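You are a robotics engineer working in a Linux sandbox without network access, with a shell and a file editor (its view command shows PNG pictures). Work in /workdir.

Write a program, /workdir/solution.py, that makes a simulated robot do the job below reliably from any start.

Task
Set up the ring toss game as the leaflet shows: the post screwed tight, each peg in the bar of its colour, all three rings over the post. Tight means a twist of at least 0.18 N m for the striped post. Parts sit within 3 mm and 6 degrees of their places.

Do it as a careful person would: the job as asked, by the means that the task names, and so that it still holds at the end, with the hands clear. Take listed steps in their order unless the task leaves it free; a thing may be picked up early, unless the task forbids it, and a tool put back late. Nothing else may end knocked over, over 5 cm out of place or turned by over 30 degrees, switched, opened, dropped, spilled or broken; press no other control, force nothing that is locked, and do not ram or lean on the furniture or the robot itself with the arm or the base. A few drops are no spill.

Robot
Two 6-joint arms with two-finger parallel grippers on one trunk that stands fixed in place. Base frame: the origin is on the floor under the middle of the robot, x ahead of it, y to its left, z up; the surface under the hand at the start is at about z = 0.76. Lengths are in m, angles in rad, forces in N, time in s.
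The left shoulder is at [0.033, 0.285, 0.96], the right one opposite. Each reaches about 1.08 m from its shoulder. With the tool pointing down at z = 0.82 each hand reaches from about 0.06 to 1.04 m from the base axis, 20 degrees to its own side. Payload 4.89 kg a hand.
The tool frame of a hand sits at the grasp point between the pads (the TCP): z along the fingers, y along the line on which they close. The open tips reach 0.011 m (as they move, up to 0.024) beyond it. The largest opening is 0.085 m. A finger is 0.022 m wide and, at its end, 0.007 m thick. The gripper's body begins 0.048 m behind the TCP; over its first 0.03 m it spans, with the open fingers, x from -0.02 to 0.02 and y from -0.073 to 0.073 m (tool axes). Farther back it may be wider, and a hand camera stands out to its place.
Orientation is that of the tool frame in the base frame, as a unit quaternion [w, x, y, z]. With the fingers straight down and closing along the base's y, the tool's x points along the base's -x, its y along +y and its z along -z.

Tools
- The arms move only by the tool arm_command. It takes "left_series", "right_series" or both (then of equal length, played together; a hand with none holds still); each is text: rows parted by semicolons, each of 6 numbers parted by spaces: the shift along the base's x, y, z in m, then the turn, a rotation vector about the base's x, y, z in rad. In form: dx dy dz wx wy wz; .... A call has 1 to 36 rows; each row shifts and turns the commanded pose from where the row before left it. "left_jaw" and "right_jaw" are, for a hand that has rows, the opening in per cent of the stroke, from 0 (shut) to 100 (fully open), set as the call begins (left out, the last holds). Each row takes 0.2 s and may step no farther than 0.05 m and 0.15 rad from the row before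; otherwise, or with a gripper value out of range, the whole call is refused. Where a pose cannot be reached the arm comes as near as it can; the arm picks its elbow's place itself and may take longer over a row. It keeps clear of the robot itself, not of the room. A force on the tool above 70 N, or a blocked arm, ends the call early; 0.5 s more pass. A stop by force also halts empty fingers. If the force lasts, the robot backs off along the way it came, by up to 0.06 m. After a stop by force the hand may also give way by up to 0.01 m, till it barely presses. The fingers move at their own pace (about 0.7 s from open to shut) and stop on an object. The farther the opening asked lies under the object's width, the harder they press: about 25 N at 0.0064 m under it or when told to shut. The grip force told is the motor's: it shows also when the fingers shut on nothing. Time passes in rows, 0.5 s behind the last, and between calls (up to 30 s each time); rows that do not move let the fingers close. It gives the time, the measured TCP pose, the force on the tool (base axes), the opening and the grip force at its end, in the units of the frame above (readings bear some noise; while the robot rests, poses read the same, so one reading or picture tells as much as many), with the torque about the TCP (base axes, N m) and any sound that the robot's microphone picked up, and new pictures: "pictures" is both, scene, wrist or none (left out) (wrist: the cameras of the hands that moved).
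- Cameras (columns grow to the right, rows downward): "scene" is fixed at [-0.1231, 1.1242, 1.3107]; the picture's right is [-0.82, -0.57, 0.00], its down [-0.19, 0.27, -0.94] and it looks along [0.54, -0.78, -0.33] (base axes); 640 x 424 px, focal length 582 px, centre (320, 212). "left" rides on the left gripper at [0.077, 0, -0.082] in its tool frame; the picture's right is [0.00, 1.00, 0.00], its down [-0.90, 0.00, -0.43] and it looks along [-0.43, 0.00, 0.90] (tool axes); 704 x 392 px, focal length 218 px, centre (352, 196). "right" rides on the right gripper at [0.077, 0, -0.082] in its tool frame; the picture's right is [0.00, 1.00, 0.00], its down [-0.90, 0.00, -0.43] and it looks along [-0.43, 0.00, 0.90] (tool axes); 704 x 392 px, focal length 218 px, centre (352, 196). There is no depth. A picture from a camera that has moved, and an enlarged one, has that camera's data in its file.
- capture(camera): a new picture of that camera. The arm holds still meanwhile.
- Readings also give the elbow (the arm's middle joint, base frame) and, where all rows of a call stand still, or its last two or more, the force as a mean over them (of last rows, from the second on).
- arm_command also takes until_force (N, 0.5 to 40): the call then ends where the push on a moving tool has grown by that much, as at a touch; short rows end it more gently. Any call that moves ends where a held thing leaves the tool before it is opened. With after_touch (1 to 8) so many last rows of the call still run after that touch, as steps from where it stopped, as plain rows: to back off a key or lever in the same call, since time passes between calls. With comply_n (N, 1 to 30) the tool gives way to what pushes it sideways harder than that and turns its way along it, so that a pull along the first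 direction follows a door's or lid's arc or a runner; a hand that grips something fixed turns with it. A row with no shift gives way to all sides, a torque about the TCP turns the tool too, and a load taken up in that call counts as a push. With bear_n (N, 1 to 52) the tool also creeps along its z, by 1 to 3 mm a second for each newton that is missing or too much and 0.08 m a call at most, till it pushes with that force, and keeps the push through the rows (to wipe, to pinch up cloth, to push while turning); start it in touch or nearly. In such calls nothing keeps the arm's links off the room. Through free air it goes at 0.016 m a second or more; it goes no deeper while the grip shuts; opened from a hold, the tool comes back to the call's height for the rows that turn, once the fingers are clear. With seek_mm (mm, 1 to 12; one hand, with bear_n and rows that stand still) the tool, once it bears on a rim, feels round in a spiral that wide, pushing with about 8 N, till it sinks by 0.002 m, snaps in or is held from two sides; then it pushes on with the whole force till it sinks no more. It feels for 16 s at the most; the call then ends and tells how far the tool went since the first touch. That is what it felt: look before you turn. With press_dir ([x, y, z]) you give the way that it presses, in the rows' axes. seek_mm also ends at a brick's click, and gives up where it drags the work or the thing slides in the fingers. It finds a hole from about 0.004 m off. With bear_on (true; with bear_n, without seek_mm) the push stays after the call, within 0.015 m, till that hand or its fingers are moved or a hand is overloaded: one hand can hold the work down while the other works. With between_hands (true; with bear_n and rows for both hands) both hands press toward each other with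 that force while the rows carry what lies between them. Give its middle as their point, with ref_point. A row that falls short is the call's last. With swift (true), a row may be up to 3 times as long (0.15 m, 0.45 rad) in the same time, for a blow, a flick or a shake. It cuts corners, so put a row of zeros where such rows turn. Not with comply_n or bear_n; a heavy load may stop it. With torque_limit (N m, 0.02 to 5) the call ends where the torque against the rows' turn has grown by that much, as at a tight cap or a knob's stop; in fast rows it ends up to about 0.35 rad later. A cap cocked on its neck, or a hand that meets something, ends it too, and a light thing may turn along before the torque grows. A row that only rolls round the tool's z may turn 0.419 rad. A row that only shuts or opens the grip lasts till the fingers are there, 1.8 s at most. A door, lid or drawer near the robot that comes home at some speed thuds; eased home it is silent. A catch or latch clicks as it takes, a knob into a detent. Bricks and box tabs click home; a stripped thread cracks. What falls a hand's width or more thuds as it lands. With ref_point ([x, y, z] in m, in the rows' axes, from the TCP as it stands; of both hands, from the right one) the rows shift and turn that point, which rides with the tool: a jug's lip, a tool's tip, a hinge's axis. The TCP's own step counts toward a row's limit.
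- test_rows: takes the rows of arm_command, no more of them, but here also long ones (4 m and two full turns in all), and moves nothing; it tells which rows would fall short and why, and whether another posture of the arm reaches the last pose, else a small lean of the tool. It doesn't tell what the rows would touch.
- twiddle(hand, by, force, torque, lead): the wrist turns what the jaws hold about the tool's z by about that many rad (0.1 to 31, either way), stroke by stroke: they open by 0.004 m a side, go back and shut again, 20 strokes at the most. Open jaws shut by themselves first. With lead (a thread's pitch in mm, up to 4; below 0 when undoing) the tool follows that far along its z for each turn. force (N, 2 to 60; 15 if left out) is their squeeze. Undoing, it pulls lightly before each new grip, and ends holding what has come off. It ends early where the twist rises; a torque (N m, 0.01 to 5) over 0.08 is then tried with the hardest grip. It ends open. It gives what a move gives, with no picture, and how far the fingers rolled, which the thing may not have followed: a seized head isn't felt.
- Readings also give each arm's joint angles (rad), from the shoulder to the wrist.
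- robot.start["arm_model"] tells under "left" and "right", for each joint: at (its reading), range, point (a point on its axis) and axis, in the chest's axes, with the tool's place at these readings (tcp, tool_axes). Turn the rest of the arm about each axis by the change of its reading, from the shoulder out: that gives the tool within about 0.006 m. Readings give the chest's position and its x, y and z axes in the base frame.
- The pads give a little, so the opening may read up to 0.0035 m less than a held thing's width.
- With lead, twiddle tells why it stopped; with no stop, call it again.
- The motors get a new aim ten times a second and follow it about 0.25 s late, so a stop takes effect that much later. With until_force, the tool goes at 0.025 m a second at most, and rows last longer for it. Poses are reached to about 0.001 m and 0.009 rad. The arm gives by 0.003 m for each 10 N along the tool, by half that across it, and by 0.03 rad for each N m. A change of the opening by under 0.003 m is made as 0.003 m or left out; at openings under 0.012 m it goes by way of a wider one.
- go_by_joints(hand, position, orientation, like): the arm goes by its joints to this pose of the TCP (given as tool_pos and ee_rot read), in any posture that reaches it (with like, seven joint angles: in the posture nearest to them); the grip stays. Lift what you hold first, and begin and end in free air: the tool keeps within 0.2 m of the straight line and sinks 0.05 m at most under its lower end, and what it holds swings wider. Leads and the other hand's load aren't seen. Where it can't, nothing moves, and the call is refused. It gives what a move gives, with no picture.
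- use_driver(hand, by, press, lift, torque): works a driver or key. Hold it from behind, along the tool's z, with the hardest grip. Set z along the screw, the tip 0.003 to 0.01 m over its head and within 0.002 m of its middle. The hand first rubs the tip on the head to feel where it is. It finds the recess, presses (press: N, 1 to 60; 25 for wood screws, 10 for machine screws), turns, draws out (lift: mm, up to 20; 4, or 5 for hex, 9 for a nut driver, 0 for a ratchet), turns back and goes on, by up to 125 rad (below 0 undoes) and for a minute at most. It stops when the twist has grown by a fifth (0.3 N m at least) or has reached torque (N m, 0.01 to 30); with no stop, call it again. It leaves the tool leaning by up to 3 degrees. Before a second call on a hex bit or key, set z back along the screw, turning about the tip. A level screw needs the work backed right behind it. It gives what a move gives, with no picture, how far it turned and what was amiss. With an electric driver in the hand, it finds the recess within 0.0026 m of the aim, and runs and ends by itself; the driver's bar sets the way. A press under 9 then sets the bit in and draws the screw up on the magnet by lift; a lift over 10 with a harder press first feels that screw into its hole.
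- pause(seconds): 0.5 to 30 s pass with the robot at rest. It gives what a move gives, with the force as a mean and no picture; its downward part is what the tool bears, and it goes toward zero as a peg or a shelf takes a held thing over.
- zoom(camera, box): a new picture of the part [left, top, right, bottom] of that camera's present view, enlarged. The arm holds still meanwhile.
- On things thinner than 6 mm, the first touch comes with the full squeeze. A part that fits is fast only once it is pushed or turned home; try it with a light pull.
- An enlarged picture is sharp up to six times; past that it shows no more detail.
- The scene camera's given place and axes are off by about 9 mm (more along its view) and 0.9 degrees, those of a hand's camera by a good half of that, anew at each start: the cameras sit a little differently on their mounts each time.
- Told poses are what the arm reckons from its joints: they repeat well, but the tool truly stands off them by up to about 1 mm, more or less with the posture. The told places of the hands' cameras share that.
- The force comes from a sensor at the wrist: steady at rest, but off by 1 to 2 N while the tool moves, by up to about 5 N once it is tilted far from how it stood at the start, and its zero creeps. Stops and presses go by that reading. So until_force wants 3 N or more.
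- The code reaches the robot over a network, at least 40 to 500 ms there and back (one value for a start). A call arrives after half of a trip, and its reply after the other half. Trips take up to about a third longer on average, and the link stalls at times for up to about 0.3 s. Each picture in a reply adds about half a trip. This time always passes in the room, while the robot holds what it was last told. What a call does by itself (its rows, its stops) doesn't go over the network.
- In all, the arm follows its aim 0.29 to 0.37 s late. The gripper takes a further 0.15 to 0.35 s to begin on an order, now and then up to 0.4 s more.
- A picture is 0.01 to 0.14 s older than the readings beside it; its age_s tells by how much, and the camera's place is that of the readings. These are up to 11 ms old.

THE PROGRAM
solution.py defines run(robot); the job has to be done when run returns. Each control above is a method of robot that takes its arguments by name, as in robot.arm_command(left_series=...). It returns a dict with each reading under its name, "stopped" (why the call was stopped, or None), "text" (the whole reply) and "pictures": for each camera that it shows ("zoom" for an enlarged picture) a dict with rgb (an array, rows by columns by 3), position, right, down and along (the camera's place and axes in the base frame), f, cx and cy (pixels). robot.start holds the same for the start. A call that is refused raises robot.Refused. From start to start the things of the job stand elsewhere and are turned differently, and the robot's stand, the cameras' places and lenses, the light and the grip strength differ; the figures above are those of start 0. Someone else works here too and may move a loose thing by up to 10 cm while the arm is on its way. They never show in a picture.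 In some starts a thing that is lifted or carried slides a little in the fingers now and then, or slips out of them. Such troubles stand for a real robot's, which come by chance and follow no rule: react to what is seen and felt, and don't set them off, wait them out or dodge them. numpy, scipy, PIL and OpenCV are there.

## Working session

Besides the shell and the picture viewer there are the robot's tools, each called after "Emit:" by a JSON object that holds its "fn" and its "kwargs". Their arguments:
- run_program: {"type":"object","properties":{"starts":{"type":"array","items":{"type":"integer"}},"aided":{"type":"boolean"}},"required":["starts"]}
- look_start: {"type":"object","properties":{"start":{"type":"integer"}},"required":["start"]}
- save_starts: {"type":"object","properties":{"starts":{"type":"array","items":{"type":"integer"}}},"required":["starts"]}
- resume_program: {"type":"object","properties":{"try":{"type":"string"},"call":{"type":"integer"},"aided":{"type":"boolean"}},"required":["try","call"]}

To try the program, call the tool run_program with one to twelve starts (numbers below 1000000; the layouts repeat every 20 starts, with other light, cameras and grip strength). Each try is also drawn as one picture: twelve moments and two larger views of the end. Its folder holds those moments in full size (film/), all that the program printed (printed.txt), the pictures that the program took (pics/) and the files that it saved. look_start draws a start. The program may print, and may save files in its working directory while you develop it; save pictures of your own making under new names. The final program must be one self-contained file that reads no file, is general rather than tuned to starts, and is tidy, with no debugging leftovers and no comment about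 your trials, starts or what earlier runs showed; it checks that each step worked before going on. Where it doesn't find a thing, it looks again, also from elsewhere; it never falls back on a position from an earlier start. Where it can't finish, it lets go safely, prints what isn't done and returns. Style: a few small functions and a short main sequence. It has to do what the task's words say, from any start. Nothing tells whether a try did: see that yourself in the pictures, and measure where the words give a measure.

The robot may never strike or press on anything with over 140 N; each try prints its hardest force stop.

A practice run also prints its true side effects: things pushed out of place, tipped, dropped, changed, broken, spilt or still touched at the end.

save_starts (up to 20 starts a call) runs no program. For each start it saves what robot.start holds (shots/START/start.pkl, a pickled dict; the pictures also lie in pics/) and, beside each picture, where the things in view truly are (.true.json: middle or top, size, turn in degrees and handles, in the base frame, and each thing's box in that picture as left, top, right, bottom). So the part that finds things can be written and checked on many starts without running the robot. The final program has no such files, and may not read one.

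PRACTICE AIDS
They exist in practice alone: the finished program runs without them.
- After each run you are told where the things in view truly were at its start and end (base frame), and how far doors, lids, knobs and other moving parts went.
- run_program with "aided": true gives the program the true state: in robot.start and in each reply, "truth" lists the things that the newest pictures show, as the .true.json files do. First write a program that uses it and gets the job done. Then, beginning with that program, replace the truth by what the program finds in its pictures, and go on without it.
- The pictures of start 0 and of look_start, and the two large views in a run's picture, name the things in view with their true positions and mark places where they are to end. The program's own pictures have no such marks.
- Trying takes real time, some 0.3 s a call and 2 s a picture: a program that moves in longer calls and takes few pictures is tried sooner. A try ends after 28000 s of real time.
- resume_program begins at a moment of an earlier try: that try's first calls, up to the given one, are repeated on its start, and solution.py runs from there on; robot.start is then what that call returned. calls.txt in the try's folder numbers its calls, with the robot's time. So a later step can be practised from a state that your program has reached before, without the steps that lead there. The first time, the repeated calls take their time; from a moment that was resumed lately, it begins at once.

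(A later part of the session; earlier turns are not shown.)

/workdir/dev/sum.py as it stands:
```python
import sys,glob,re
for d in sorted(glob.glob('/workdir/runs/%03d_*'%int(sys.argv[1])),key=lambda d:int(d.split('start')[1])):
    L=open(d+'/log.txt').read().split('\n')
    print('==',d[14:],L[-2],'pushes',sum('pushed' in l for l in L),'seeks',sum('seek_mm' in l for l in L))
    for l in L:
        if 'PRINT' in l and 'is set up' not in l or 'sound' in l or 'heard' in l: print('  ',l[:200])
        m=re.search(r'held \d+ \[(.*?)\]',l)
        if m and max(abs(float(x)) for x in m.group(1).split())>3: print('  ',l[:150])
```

```bash
cd /workdir; cut -c1-140 runs/021_start72/log.txt | head -16; python3 dev/lab.py 21/72 0.9 2 2 3 4 5; python3 dev/sum.py 21 | grep -v "72\|do not agree" | cut -c1-160
```

```text
[13 31s]    fit calibrate base [2, 3, 4, 5] [0.7646 0.0541 0.7819] [ 5.2  1.  -0.1 -0.  -0.  -0. ] 0.75
[13 31s]    fit calibrate base [2, 3, 4, 5] [0.7646 0.0541 0.7819] [-0.  -0.  -0.1 -0.  -0.   0. ] 0.78
[13 31s]    fit see_cross base [5] [0.7647 0.0541 0.7819] [ 0.   0.   0.1 -0.  -0.   0. ] 0.74
[13 31s] mount left [ 0.0003  0.0039  0.0003 -0.005   0.0012  0.0003]
[23 64s]    fit calibrate base [6, 7, 8, 9] [0.7618 0.0534 0.782 ] [-2.9 -0.7  0.   0.   0.   0.3] 0.51
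[23 64s]    fit calibrate base [6, 7, 8, 9] [0.7618 0.0534 0.782 ] [-0. -0.  0.  0. -0. -0.] 0.5
[23 64s]    fit see_cross base [9] [0.7617 0.0534 0.782 ] [-0.   0.  -0.   0.   0.   0.1] 0.41
[26 70s] PRINT A step failed: the cross was not where it had been.
[36 102s]    fit calibrate base [11, 12, 13, 14] [0.7644 0.0542 0.7819] [-0.2 -4.1 -0.1 -0.  -0.  -0.3] 0.62
[36 102s]    fit calibrate base [11, 12, 13, 14] [0.7644 0.0542 0.7818] [-0.   0.  -0.1 -0.  -0.  -0. ] 0.63
[36 102s]    fit see_cross base [14] [0.7644 0.0543 0.782 ] [ 0.   0.   0.2 -0.  -0.   0. ] 0.69
[36 102s] PRINT A step failed: the views of the yellow bar do not agree.
[47 129s]    fit calibrate base [15, 16, 17, 18] [0.7644 0.0542 0.782 ] [ 0.1 -0.  -0.1 -0.   0.  -0.1] 0.68
[47 129s]    fit calibrate base [15, 16, 17, 18] [0.7644 0.0542 0.7819] [-0.  -0.  -0.1 -0.   0.  -0. ] 0.7
[47 129s]    fit see_cross base [18] [0.7644 0.0542 0.782 ] [-0.   0.   0.1 -0.  -0.   0. ] 0.72
[47 129s] PRINT A step failed: the views of the yellow bar do not agree.
== 021_start60 [313 793s] END 915 pushes 4 seeks 0
   [251 659s]    held 78 [-5.4 -0.7 -0.4  0.   0.1  0. ] [0.35 0.25 0.26 0.47 0.22 0.25 0.37 0.24 0.07]
   [291 744s]    held 91 [-3.1  0.4  0.5  0.   0.1 -0.1] [0.52 0.45 0.15 0.52 0.22 0.2  0.31 0.29 0.21]
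== 021_start61 [317 867s] END 1010 pushes 5 seeks 1
== 021_start62 [311 901s] END 1001 pushes 4 seeks 0
== 021_start63 [315 910s] END 1008 pushes 4 seeks 1
== 021_start64 [309 840s] END 973 pushes 4 seeks 0
   [275 754s]    held 85 [-1.4  1.3  0.6  0.   6.6  0. ] [0.49 0.47 0.14 0.62 0.43 0.16 0.36 0.63 0.2 ]
== 021_start67 [303 796s] END 897 pushes 3 seeks 1
   [139 440s]    held 46 [-2.2 -0.1  5.7 -0.  -0.5 -0. ] [0.69 0.37 0.31 0.4  0.31 0.29 0.43 0.53 0.32]
== 021_start68 [297 890s] END 1014 pushes 3 seeks 2
   [154 532s]    held 48 [ 0.7 -0.1 -4.1  0.   0.1 -0. ] [0.58 0.3  0.26 0.58 0.7  0.2  0.29 0.32 0.34]
== 021_start69 [326 876s] END 1033 pushes 4 seeks 2
   [248 689s] PRINT A step failed: the ring was not where it had been.
   [26 70s] PRINT A step failed: the cross was not where it had been.
   [71 194s] PRINT A step failed: the cross was not where it had been.
   [128 345s] PRINT Not in place: red bar, post, yellow peg, yellow peg, red peg, red peg, ring, ring, ring
== 021_start74 [363 892s] END 1034 pushes 5 seeks 0
   [208 552s] PRINT A step failed: the ring slipped out of the fingers.
   [222 582s] PRINT A step failed: something is in the right hand's way.
== 021_start75 [304 810s] END 975 pushes 3 seeks 1
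== 021_start77 [303 790s] END 923 pushes 3 seeks 0
   [154 476s]    held 47 [ 1.6 -0.3 -3.5 -0.  -0.   0. ] [0.64 0.22 0.2  0.45 0.36 0.21 0.42 0.41 0.23]
```

View /workdir/dev/a.png

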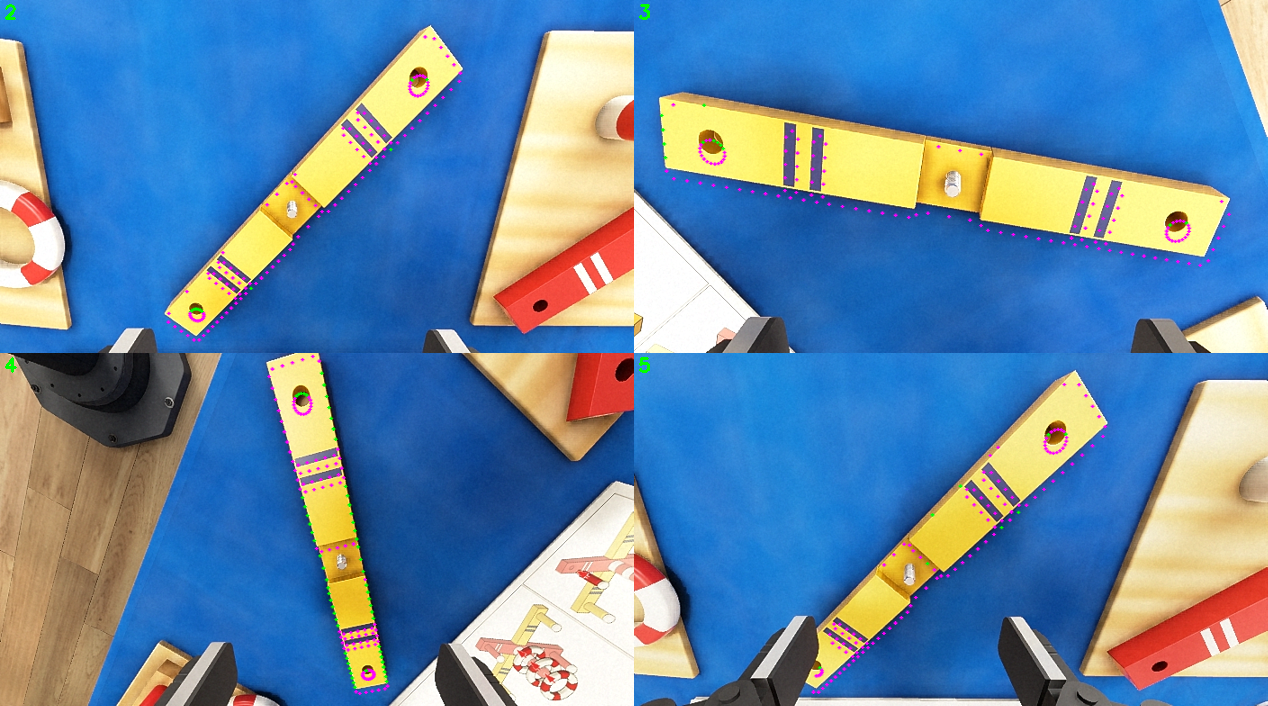

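```bash
cd /workdir; cat src/a_vis.py
```

```text
"""Sets up the ring toss game: the red bar, the post, the four pegs and the three rings.

Each part is found by its paints in the hand cameras' pictures and measured by fitting a model to its edges.
"""
from itertools import product

import cv2
import numpy as np
from scipy.linalg import block_diag
from scipy.spatial.distance import cdist
from scipy.spatial.transform import Rotation

# ---------------------------------------------------------------- poses (4 x 4 matrices)


def pose(x=0.0, y=0.0, z=0.0, rx=0.0, ry=0.0, rz=0.0):
    """The pose with this shift and this rotation vector."""
    T = np.eye(4)
    T[:3, :3] = Rotation.from_rotvec([rx, ry, rz]).as_matrix()
    T[:3, 3] = x, y, z
    return T


inv, norm = np.linalg.inv, np.linalg.norm
DOWN = pose(ry=np.pi)


def unit(v):
    return v / (norm(v, axis=-1, keepdims=True) + 1e-12)


def apply(T, points):
    return np.asarray(points) @ T[:3, :3].T + T[:3, 3]


def nudged(T, step):
    """T shifted, and turned about its own origin, by a step given in base axes."""
    new = pose(0, 0, 0, *step[3:]) @ T
    new[:3, 3] = T[:3, 3] + step[:3]
    return new


def between(A, B):
    """The step that takes pose A to pose B."""
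    return np.r_[B[:3, 3] - A[:3, 3], Rotation.from_matrix(B[:3, :3] @ A[:3, :3].T).as_rotvec()]


def distance(A, B):
    return norm(A[:3, 3] - B[:3, 3])


def raised(T, height):
    return pose(z=height) @ T


def heading(T):
    return np.arctan2(T[1, 0], T[0, 0])


def tilt(T):
    return np.arccos(np.clip(T[2, 2], -1, 1))


def level(T, yaw):
    """The upright pose at T's place with this heading."""
    return pose(*T[:3, 3], rz=yaw)


def turns(count, whole=2 * np.pi):
    return [pose(rz=whole * k / count) for k in range(count)]


# ---------------------------------------------------------------- shapes of the parts and of the gripper

RED, YELLOW, WHITE, DARK, WOOD, PLAIN, BEHIND = range(7)
TABLE, BOARD, RACK = 0.76, 0.769, 0.789
BAR_HEIGHT, HOLE_AT, STUD, TENON = 0.022, 0.126, 0.013, 0.016
POST_HEIGHT, RING_RADIUS, RING_WALL, RING_HEIGHT = 0.119, 0.037, 0.0184, 0.017
PITCH, TIGHT = 1.25, 0.28


class Shape:
    """A kind of part: a painted mesh, made of closed sheets of four-sided faces.

    stands are its poses as laid out and lies those after a fall. count is how many there are, grip its width in the
    fingers, opening theirs to take it, and spins the number of ways round in which it may be taken and set down.
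    least is the share of its edges that a picture has to show for it to count as still there.
    """

    def __init__(self, name, sheets, stands=(), lies=(), count=1, grip=0.036, opening=0.06, spins=48, least=0.3):
        self.name, self.sheets, self.stands, self.lies = name, sheets, list(stands), list(lies)
        self.count, self.grip, self.opening, self.spins, self.least = count, grip, opening, spins, least
        quads, paints, ends, sides = [], [], [], []
        for grid, paint in sheets:
            rolled = np.roll(grid, -1, axis=1)
            face = sum(map(len, quads)) + np.arange(paint.size).reshape(paint.shape)
            quads.append(np.stack([grid[:-1], rolled[:-1], rolled[1:], grid[1:]], 2).reshape(-1, 4, 3))
            paints.append(paint.ravel())
            ends += [np.stack([grid[:-1], grid[1:]], 2), np.stack([grid[1:-1], rolled[1:-1]], 2)]
            sides += [np.stack([face, np.roll(face, 1, axis=1)], 2), np.stack([face[:-1], face[1:]], 2)]
        self.quads, self.paint = np.concatenate(quads), np.concatenate(paints)
        self.ends = np.concatenate([e.reshape(-1, 2, 3) for e in ends])
        self.sides = np.concatenate([s.reshape(-1, 2) for s in sides])
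        self.centre = self.quads.mean(1)
        self.normal = unit(np.cross(self.quads[:, 2] - self.quads[:, 0], self.quads[:, 3] - self.quads[:, 1]))
        corners = self.quads.reshape(-1, 3)
        self.points = corners[np.unique(np.rint(corners / 0.005), axis=0, return_index=True)[1]]
        self.box = np.array([[corners.min(0), corners.max(0)]])
        self.middle = self.box[0].mean(0)

    def joined(self, other, T):
        """This shape with another one built into it at pose T."""
        return Shape(self.name, self.sheets + [(apply(T, grid), paint) for grid, paint in other.sheets])


def lathe(profile, x=0.0, around=32, fine=0.004):
    """A sheet turned about z from (radius, height, paint up to the next point)."""
    rows, paints = [profile[0][:2]], []
    for (r0, z0, paint), (r1, z1, _) in zip(profile, profile[1:]):
        count = int(np.hypot(r1 - r0, z1 - z0) / fine) + 1
        rows += list(np.linspace([r0, z0], [r1, z1], count + 1)[1:])
        paints += [paint] * count
    r, z = np.array(rows).T[:, :, None]
    angle = np.arange(around) * 2 * np.pi / around
    grid = np.stack([x + r * np.cos(angle), r * np.sin(angle), z + 0 * angle], 2)
    return grid, np.repeat(np.array(paints)[:, None], around, 1)


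def bar_sheets(paint, stripe, notch, holes=()):
    """A bar along x with its top at z = 0; notch gives its foot and top in the middle."""
    cuts = np.r_[0.006, 0.0184, np.linspace(0.0185, 0.069, 8), 0.075, 0.083, np.linspace(0.089, 0.15, 10)]
    across, grid = np.linspace(0.018, -0.018, 6), []
    for x in np.r_[-cuts[::-1], cuts]:
        foot, top = notch if abs(x) < 0.01845 else (-BAR_HEIGHT, 0.0)
        grid.append([(x, y, top) for y in across] + [(x, y, foot) for y in across[::-1]])
    grid = np.array([[(-0.15, 0, -0.011)] * 12] + grid + [[(0.15, 0, -0.011)] * 12])
    middle = np.abs(grid[:-1, 0, 0] + grid[1:, 0, 0]) / 2
    paints = np.full((len(middle), 12), paint)
    paints[np.abs(np.abs(middle - 0.079) - 0.007) < 0.001, :5] = stripe
    holes = [(-HOLE_AT, 0.0063), (HOLE_AT, 0.0063), *holes]
    return [(grid, paints)] + [lathe([(r + 0.002, 1e-4, paint), (r, 1e-4, DARK), (0, 1e-4, DARK)], x, 20, 1)
                               for x, r in holes]


def lying(radius):
    """The ways a round part lies on its side."""
    return [pose(z=TABLE + 0.004 + radius) @ turn @ pose(ry=np.pi / 2) for turn in turns(48)]


def peg_shape(name, paint):
    """A peg with its shoulder at z = 0."""
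    shaft = [(0, -TENON, WOOD), (0.0058, -TENON, WOOD), (0.0058, 0, PLAIN), (0.01, 0, paint), (0.01, 0.055, PLAIN)]
    head = [(0.012 * np.sin(a), 0.064 - 0.012 * np.cos(a), WHITE) for a in np.linspace(0.9, np.pi, 10)]
    lies = lying(0.01) + [pose(z=TABLE + TENON + 0.004)]
    return Shape(name, [lathe(shaft + head)], [pose(z=RACK)], lies, 2, grip=0.02, opening=0.044)


def post_shape():
    """The post with its foot at z = 0."""
    bands = [(0.0145, 0.02 * k, RED if k % 2 else WHITE) for k in range(6)]
    top = [(0.0145, 0.108, RED), (0.009, 0.1175, RED), (0, POST_HEIGHT, RED)]
    lies = lying(0.0145) + [pose(z=TABLE + BAR_HEIGHT + 0.004)]
    return Shape("post", [lathe([(0, 0, PLAIN)] + bands + top)], [pose(z=BOARD)], lies, grip=0.029, opening=0.053)


def ring_shape():
    """A ring about z with its middle at z = 0; its wall is a rounded square."""
    angle = np.linspace(-np.pi / 2, 1.5 * np.pi, 25)
    wall = np.stack([np.cos(angle), np.sin(angle)], 1)
    wall *= np.sum(np.abs(wall) ** 3.5, 1, keepdims=True) ** (-1 / 3.5) * [RING_WALL / 2, RING_HEIGHT / 2]
    grid, paint = lathe([(RING_RADIUS + r, z, WHITE) for r, z in wall], around=48)
    paint[:, np.arange(48) % 12 < 4] = RED
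    stands = [pose(z=BOARD + RING_HEIGHT / 2) @ turn for turn in turns(9, np.pi / 2)]
    lies = [raised(T, height) for T in stands for height in (-0.009, 0.013, 0.03, 0.047)]
    return Shape("ring", [(grid, paint)], stands, lies, 3, grip=0.02, opening=0.034)


ACROSS = pose(rz=np.pi / 2)
YELLOW_BAR = Shape("base", bar_sheets(YELLOW, DARK, (-BAR_HEIGHT, -0.011)), least=0.5)
RED_BAR = Shape("red bar", bar_sheets(RED, WHITE, (-0.011, 0.0), [(0.0, 0.0046)]),
                *([pose(z=z + BAR_HEIGHT) @ turn for turn in turns(45, np.pi)] for z in (BOARD, TABLE)),
                spins=2, least=0.5)
YELLOW_PEG, RED_PEG = peg_shape("yellow peg", YELLOW), peg_shape("red peg", RED)
POST, RING = post_shape(), ring_shape()


def gripper_boxes(opening):
    """The low and high corners of boxes round the fingers, the linkage, the camera and the wrist, in tool axes."""
    o = opening / 2
    finger = np.array([[(-0.011, o, -0.014), (0.011, o + 0.007, 0.024)],
                       [(-0.011, o, -0.02), (0.011, o + 0.015, 0.017)],
                       [(-0.016, o, -0.04), (0.016, o + 0.035, -0.017)],
                       [(-0.02, o, -0.055), (0.02, min(o + 0.045, 0.073), -0.04)]])
    body = [[(-0.02, -0.07, -0.105), (0.02, 0.07, -0.055)], [(-0.056, -0.015, -0.125), (0, 0.015, -0.087)],
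            [(0, -0.015, -0.13), (0.1, 0.015, -0.085)], [(-0.04, -0.04, -0.3), (0.04, 0.04, -0.105)]]
    return np.concatenate([finger, np.sort(finger * [1, -1, 1], 1), body])


# ---------------------------------------------------------------- seeing


def ramp(value, low, high):
    return np.clip((value - low) / (high - low), 0, 1)


def camera_pose(picture):
    T = np.eye(4)
    T[:3] = np.array([picture[key] for key in ("right", "down", "along", "position")]).T
    return T


class View:
    """A hand camera's picture with its pose, what the hand held, and how much each pixel looks like each paint."""

    def __init__(self, picture, mount, tool, opening, load=None, held=None):
        self.told, self.tool, self.boxes = camera_pose(picture), tool, gripper_boxes(opening)[:8]
        self.camera = self.told @ mount
        self.f, self.middle = picture["f"], np.array([picture["cx"], picture["cy"]]) - 0.5
        self.rgb = cv2.GaussianBlur(picture["rgb"].astype(np.float32), (0, 0), 0.7)
        self.last = np.array(self.rgb.shape[1::-1]) - 1
        r, g, b = self.rgb.transpose(2, 0, 1) + 4
        most, least = np.maximum(np.maximum(r, g), b), np.minimum(np.minimum(r, g), b)
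        self.paints = np.stack([
            ramp((r - g) / most, 0.2, 0.35) * ramp((g - b) / (most - least + 1), 0.4, 0.28),
            ramp((g - b) / most, 0.36, 0.5),
            ramp(least / most, 0.55, 0.72) * ramp(most, 60, 100),
            ramp(most / cv2.dilate(most, np.ones((11, 11))), 0.85, 0.65),
            ramp((r - b) / most, 0.1, 0.25) * ramp((r - g) / most, 0.5, 0.4),
            0 * r, 0 * r], 2)
        self.load, self.cover = load, load and self.draw(load, tool @ held)[0]

    def project(self, points, camera=None):
        """Pixels and depths of points in the base frame."""
        local = apply(inv(self.camera if camera is None else camera), points)
        depth = np.maximum(local[..., 2], 1e-3)
        return self.f * local[..., :2] / depth[..., None] + self.middle, depth

    def holds(self, pixels, border=0):
        return np.all((pixels >= border) & (pixels <= self.last - border), axis=-1)

    def draw(self, shape, T):
        """A shape's depth at each pixel, which of its faces look this way, and the pixels of their middles."""
        front = np.sum(shape.normal * (apply(inv(T), self.camera[:3, 3]) - shape.centre), 1) > 0
        corners, depths = self.project(apply(T, shape.quads))
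        nearest = np.full(self.rgb.shape[:2], 9.0, np.float32)
        drawn = np.flatnonzero(front & self.holds(corners, -200).all(1))
        depth, polygons = depths.mean(1), np.rint(np.clip(corners, -999, 9999)).astype(np.int32)
        for face in drawn[np.argsort(-depth[drawn])]:
            cv2.fillConvexPoly(nearest, polygons[face], float(depth[face]))
        return nearest, front, corners.mean(1)

    def hides(self, points):
        """Which of the points lie behind the gripper."""
        eye = apply(inv(self.tool), self.camera[:3, 3])
        rays = apply(inv(self.tool), points) - eye + 1e-9
        cuts = np.sort((self.boxes - eye) / rays[:, None, None], 2)
        enter, leave = cuts[:, :, 0].max(2), cuts[:, :, 1].min(2)
        return np.any((enter < leave) & (enter < 0.97) & (leave > 0), 1)

    def likeness(self, pixels, paint):
        col, row = np.clip(np.rint(pixels), 0, self.last).astype(int).T
        return self.paints[row.T, col.T, paint]


def outline(shape, T, view):
    """The unhidden edges of a shape: points on it, their pixels, normals there, paints on both sides, depths."""
    nearest, front, middles = view.draw(shape, T)
    if view.load not in (None, shape):
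        nearest = np.minimum(nearest, view.cover)
    paints = np.where(front, shape.paint, BEHIND)[shape.sides]
    inner = np.take_along_axis(shape.sides, paints.argmin(1)[:, None], 1)[:, 0]
    paints.sort(1)
    keep = (paints[:, 0] != paints[:, 1]) & (paints != PLAIN).all(1)
    ends, inner, paints = shape.ends[keep], inner[keep], paints[keep]
    points = ends.mean(1)
    tips, _ = view.project(apply(T, ends))
    pixels, depth = view.project(apply(T, points))
    normals = unit(tips[:, 1] - tips[:, 0]) @ [[0, 1], [-1, 0]]
    normals *= np.sign(np.sum(normals * (pixels - middles[inner]), 1))[:, None]
    keep = view.holds(pixels, 3) & (norm(tips[:, 1] - tips[:, 0], axis=1) > 0.3) & ~view.hides(apply(T, points))
    col, row = np.rint(pixels[keep]).astype(int).T
    keep[keep] = nearest[row, col] > depth[keep] - 0.007
    return points[keep], pixels[keep], normals[keep], paints[keep], depth[keep]


def find_edges(shape, T, view, reach):
    """Where the picture shows each edge of the outline, up to reach (m) off. Also gives the number looked for."""
    points, pixels, normals, paints, depth = outline(shape, T, view)
    if not len(points):
        return points, pixels, normals, 0
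    span = int(np.clip(reach * view.f / np.median(depth), 2, 60))
    steps = np.arange(-2 * span - 4, 2 * span + 5) / 2
    line = pixels[:, None] + steps[:, None] * normals[:, None]
    colour = cv2.remap(view.rgb, line.astype(np.float32), None, cv2.INTER_LINEAR, borderMode=cv2.BORDER_REPLICATE)
    slope = norm(colour[:, 5:-3] - colour[:, 3:-5], axis=2)
    inside = view.likeness(line, paints[:, :1])
    outside = np.where(paints[:, 1:] == BEHIND, 1 - 0.8 * inside, view.likeness(line, paints[:, 1:]))
    peak = np.zeros(slope.shape, bool)
    peak[:, 1:-1] = (slope[:, 1:-1] >= slope[:, :-2]) & (slope[:, 1:-1] > slope[:, 2:])
    merit = peak * np.minimum(slope, 25) * inside[:, :-8] * outside[:, 8:] * (1 - 0.3 * np.abs(steps[4:-4]) / span)
    found = np.flatnonzero(merit.max(1) > 3)
    best = merit.argmax(1)[found]
    before, at, after = (slope[found, best + k] for k in (-1, 0, 1))
    offset = steps[best + 4] + 0.25 * (after - before) / (2 * at - before - after)
    return points[found], pixels[found] + offset[:, None] * normals[found], normals[found], len(points)


def fit(shape, guess, views, slack, reach=0.005, axes=np.eye(4)):
    """Fits a shape's pose to the edges in the views. Gives the pose and the share of its edges that agree.

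    slack tells how far off the guess may be along and about the given axes. With six more numbers for the
    camera's mount, the views' cameras are corrected too.
    """
    spread = block_diag(axes[:3, :3], axes[:3, :3], np.eye(len(slack) - 6)) * slack
    x = np.zeros(len(slack))

    def state(x):
        step = spread @ x
        return nudged(guess, step[:6]), [v.told @ pose(*step[6:]) if len(x) > 6 else v.camera for v in views]

    def misses(x):
        T, cameras = state(x)
        return np.concatenate([np.sum((view.project(apply(T, points), camera)[0] - pixels) * normals, 1)
                               for view, camera, (points, pixels, normals, _) in zip(views, cameras, edges)])

    T = guess
    for share in (1, 1, 0.6, 0.35, 0.2):
        edges = [find_edges(shape, T, view, max(share * reach, 0.0008)) for view in views]
        if sum(len(e[0]) for e in edges) < 12:
            return guess, 0.0
        for _ in range(4):
            miss = misses(x)
            weight = 0.3 / (1 + (miss / max(0.5, 1.5 * np.median(np.abs(miss)))) ** 2)
            slopes = np.stack([misses(x + 1e-3 * e) - miss for e in np.eye(len(x))], 1) * 1e3
            x -= np.linalg.solve(slopes.T * weight @ slopes + np.eye(len(x)), slopes.T * weight @ miss + x)
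        T, cameras = state(x)
        for view, camera in zip(views, cameras):
            view.camera = camera
    allowed = np.repeat([0.8 + 0.0004 * v.f / distance(v.camera, T) for v in views], [len(e[0]) for e in edges])
    return T, np.sum(np.abs(misses(x)) < allowed) / (sum(e[3] for e in edges) + 5)


def paint_match(shape, faces, lie, places, view):
    """For a shape in this lie at each of the places, the share of these faces that show their paint."""
    points = places[:, None] + apply(lie, shape.centre[faces])
    pixels, _ = view.project(points)
    seen = np.sum(unit(view.camera[:3, 3] - points) * (shape.normal[faces] @ lie[:3, :3].T), 2) > 0.1
    return np.sum(view.likeness(pixels, shape.paint[faces]) * view.holds(pixels) * seen, 1) / (seen.sum(1) + 0.5)


def candidates(shape, view, lies, low, high, count):
    """The poses, in the given lies anywhere between low and high (x, y), whose paints match best."""
    grid = np.stack(np.meshgrid(*(np.arange(a, b, 0.003) for a, b in zip(low, high)), [0.0]), -1).reshape(-1, 3)
    paints, found = sorted(set(shape.paint) - {WOOD, PLAIN}), []
    for lie in lies:
        facing = shape.normal @ lie[:3, :3].T @ unit(view.camera[:3, 3] - lie[:3, 3] - grid.mean(0))
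        picks = [np.random.default_rng(0).choice(np.flatnonzero((shape.paint == paint) & (facing > -0.3)), 40)
                 for paint in paints]
        pixels, _ = view.project(grid + apply(lie, shape.centre[max(picks[0], key=lambda face: facing[face])]))
        places, score = grid[view.holds(pixels) & (view.likeness(pixels, paints[0]) > 0.2)], 1.0
        for faces in picks:
            match = paint_match(shape, faces, lie, places, view)
            places, score = places[match > 0.25], (score * match)[match > 0.25]
        found += [(score[k], places[k], lie) for k in np.argsort(-score)[:200]]
    best = []
    for _, place, lie in sorted(found, key=lambda f: -f[0]):
        if len(best) < count and all(norm(place - other) > 0.015 for other, _ in best):
            best.append((place, lie))
    return [pose(*place) @ lie for place, lie in best]
```

```bash
cd /workdir; cat src/b_hand.py
```

```text
# ---------------------------------------------------------------- hands

CAMERA = pose(0.077, 0, -0.0812, ry=-0.4446) @ pose(rz=np.pi / 2)
ARM_LENGTH, WRIST_OFFSET, WRIST_LINK, TOOL_LENGTH = 0.817, 0.1333, 0.1, 0.242
OPEN, TOUCH = 0.085, 5


class Trouble(Exception):
    """A step did not work out."""


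def box_gap(boxes, frame, points):
    """The least distance from the points to boxes that ride with this frame; below 0 where one is inside."""
    beyond = np.abs(apply(inv(frame), points)[:, None] - boxes.mean(1)) - (boxes[:, 1] - boxes[:, 0]) / 2
    return np.min(norm(np.maximum(beyond, 0), axis=2) + np.minimum(beyond.max(2), 0), initial=1.0)


class Hand:
    """One arm with its gripper and camera. Its tool pose is kept in the frame of its pictures.

    load is the part in its fingers, held that part's pose in the tool, and taken the same as it was gripped.
    """

    def __init__(self, robot, side):
        self.robot, self.side, self.sign = robot, side, 1 if side == "left" else -1
        self.shoulder = np.add(robot.start["chest position"], robot.start["arm_model"][side]["point"][0])
        self.lens, self.mount, self.bias = robot.start["pictures"][side], np.eye(4), np.zeros(6)
        self.load = self.taken = self.held = None
        self.read(robot.start)

    def read(self, reply):
        w, *xyz = reply[self.side + "_ee_rot"]
        self.reading = pose(*reply[self.side + "_tool_pos"], *Rotation.from_quat([*xyz, w]).as_rotvec())
        self.tool, self.width = nudged(self.reading, self.bias), reply[self.side + "_width"]
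        return reply["stopped"]

    def posture(self, tool):
        """For a tool pose: the places of the wrist's joints, the last one's turn, and the arm's stretch (up to 1)."""
        wrist = apply(tool, [0, 0, -TOOL_LENGTH]) - self.shoulder
        bearing = np.arctan2(wrist[1], wrist[0]) + self.sign * np.arcsin(WRIST_OFFSET / norm(wrist[:2]))
        across = pose(rz=bearing)[:3, 1]
        link = unit(np.cross(tool[:3, 2], across))
        joints = np.cumsum([wrist, -WRIST_LINK * link, self.sign * WRIST_OFFSET * across], 0)
        return joints + self.shoulder, np.arctan2(*-link @ tool[:3, 1::-1]), norm(joints[2]) / ARM_LENGTH

    def attitude(self, tool):
        """A tool pose as its place, its lean from straight down (a rotation vector) and its yaw as the wrist winds."""
        lean = unit(np.cross([0, 0, -1], tool[:3, 2])) * tilt(tool @ DOWN)
        yaw = heading(pose(0, 0, 0, *-lean) @ tool @ DOWN)
        return np.r_[tool[:3, 3], lean, yaw + 2 * np.pi * np.rint((self.posture(tool)[1] - yaw) / (2 * np.pi))]

    def over(self, x, y, height, yaw=0.0):
        """The pose this high over the table with the fingers down, or as near to that as the arm reaches."""
        tool = pose(x, y, TABLE + height, rz=yaw) @ DOWN
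        while self.posture(tool)[2] > 0.97:
            tool[:2, 3] += 0.01 * (self.shoulder[:2] - tool[:2, 3])
        return tool

    def clearance(self, tool, opening, obstacles):
        """How far the gripper and the wrist stay off the obstacles and the boards."""
        boxes, joints = gripper_boxes(opening), self.posture(tool)[0]
        lowest = min(np.min(boxes[8:] * tool[2, :3], 1).sum(1).min() + tool[2, 3], joints[:, 2].min() - 0.07)
        near = obstacles[norm(obstacles - apply(tool, [0, 0, -0.1]), axis=1) < 0.16]
        return min(box_gap(boxes, tool, near), cdist(joints, obstacles).min() - 0.07, lowest - BOARD)

    def merit(self, tool, opening, obstacles):
        """How well a tool pose suits: room round and above it, easy reach, little turn, and little lean, outward."""
        gap = min(self.clearance(raised(tool, height), opening, obstacles) for height in (0, 0.03, 0.06))
        _, roll, stretch = self.posture(raised(tool, TABLE + 0.22 - tool[2, 3]))
        outward = tool[:2, 2] @ [0.4, -0.9 * self.sign]
        ease = 0.006 * outward - 0.01 * tilt(tool @ DOWN) - 0.002 * abs(heading(tool @ DOWN))
        return min(gap, 0.015) + ease - max(stretch - 0.97, 0) - (abs(roll) > 2.8) - (stretch > 0.99)

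    def best(self, tools, opening, obstacles):
        """The tool pose that suits best, and its merit."""
        return max(((tool, self.merit(tool, opening, obstacles)) for tool in tools), key=lambda option: option[1])

    def path(self, goal, shares):
        """Poses on the way to the goal."""
        start, end = self.attitude(self.tool), self.attitude(goal)
        return [pose(*at[:6]) @ pose(rz=at[6]) @ DOWN for at in start + np.outer(shares, end - start)]

    def play(self, rows, jaw=None, **options):
        """Runs the rows, with the jaw's opening in m. Tells why they were stopped, if they were."""
        options[self.side + "_series"] = "; ".join(" ".join(f"{v:.5f}" for v in row) for row in rows)
        if jaw is not None:
            options[self.side + "_jaw"] = float(100 * jaw / OPEN)
        stopped = self.read(self.robot.arm_command(**options))
        if self.load and (self.width < self.load.shape.grip - 0.006 or "left the" in (stopped or "")):
            lost, self.load = self.load, None
            raise Trouble(f"the {lost.shape.name} slipped out of the fingers")
        return stopped

    def stay(self, jaw=None, **options):
        return self.play(np.zeros((4, 6)), jaw, **options)

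    def go(self, goal, jaw=None, **options):
        """Eases the tool to the goal. With until_force it tells whether it touched; any other stop is trouble."""
        for _ in range(2):
            poses = self.path(goal, np.linspace(0, 1, 11))
            pace = 10 * norm(np.reshape([*map(between, poses, poses[1:])], (-1, 2, 3)), axis=2) / [0.035, 0.13]
            poses = self.path(goal, (1 - np.cos(np.linspace(0, np.pi, int(3 + np.pi / 2 * pace.max())))) / 2)
            rows = [*map(between, poses, poses[1:]), np.zeros(6)]
            for k in range(0, len(rows), 36):
                stopped = self.play(rows[k:k + 36], jaw, **options)
                if stopped and options:
                    return True
                if stopped:
                    raise Trouble(f"the {self.side} arm was {stopped}")
            if distance(self.tool, goal) < 0.004:
                return False
        raise Trouble(f"the {self.side} hand does not get where it should")

    def reach(self, goal):
        """Goes gently to a pose close to things."""
        if self.go(goal, until_force=TOUCH) and distance(self.tool, goal) > 0.003:
            raise Trouble(f"something is in the {self.side} hand's way")

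    def rise(self, height):
        self.go(raised(self.tool, height))

    def let_go(self, jaw):
        self.load = None
        self.stay(jaw)

    def screw(self):
        """Screws on what the fingers hold and lets go of it. Tells whether it came tight."""
        self.load = None
        for _ in range(5):
            stopped = self.read(self.robot.twiddle(hand=self.side, by=20, force=20, torque=TIGHT, lead=PITCH))
            if stopped:
                return "torque" in stopped
        return False

    def look(self, points=None):
        """A new view, enlarged round the points if there are any."""
        middle = np.array([self.lens["cx"], self.lens["cy"]])
        centre, half = middle, middle
        if points is not None:
            local = apply(inv(self.tool @ CAMERA @ self.mount), points)
            depth = np.maximum(local[:, 2:], 0.02)
            pixels, margin = self.lens["f"] * local[:, :2] / depth + middle, self.lens["f"] * 0.015 / depth
            low, high = np.clip([(pixels - margin).min(0), (pixels + margin).max(0)], 0, 2 * middle)
            half = middle * np.clip(((high - low) / 2 / middle).max(), 0.25, 1)
            centre = np.clip((low + high) / 2, half, 2 * middle - half)
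        box = np.rint(np.r_[centre - half, centre + half]).astype(int).tolist()
        picture = self.robot.zoom(camera=self.side, box=box)["pictures"]["zoom"]
        self.tool = camera_pose(picture) @ inv(CAMERA)
        self.bias = between(self.reading, self.tool)
        return View(picture, self.mount, self.tool, self.width, self.load and self.load.shape, self.held)


# ---------------------------------------------------------------- parts and the ways to grip them


class Part:
    """A part with its pose: in the base frame while it is loose, in the cross's frame once it is built in."""

    def __init__(self, shape, T):
        self.shape, self.T = shape, T

    @property
    def points(self):
        return apply(self.T, self.shape.points)

    @property
    def middle(self):
        return apply(self.T, self.shape.middle)

    @property
    def fallen(self):
        """Whether it is a peg or the post, lying on its side."""
        return self.shape not in (RING, RED_BAR) and tilt(self.T) > 0.6


def grips(part):
    """The tool poses in which the part can be taken, in groups that differ only by a turn about the part's axis."""
    T, shape = part.T, part.shape
    if part.fallen:
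        flat = pose(*part.middle, rz=np.arctan2(T[1, 2], T[0, 2])) @ pose(z=0.028 - shape.grip / 2)
        return [[flat @ pose(0.015 * np.sign(lean), ry=lean) @ turn @ DOWN]
                for lean in (0.95, 0.6, 0, -0.6) for turn in turns(2)]
    if shape is RING:
        ways = [pose(-0.0088, side * RING_RADIUS, 0.019, ry=-np.pi / 4) @ pose(rz=np.pi) for side in (-1, 1)]
    elif shape is RED_BAR:
        ways = [pose(0.036, 0, 0.003)]
    elif shape is POST:
        ways = [pose(z=0.09)]
    else:
        ways = [pose(z=0.04, ry=-lean) for lean in (0, 0.3, 0.6)]
    groups = [[T @ turn @ way @ DOWN for turn in turns(shape.spins)] for way in ways]
    return [[tool for tool in group if tool[2, 3] > np.mean(group, 0)[2, 3] - 0.0015] for group in groups]


def steadying_grips(cross):
    """The tool poses that hold one arm of the cross, leaning away from the post."""
    return [cross @ turn @ pose(-along, 0, 0.0065, ry=-lean) @ DOWN
            for turn in turns(4) for along, lean in ((0.125, 0.45), (0.125, 0.3), (0.11, 0.35))]
```

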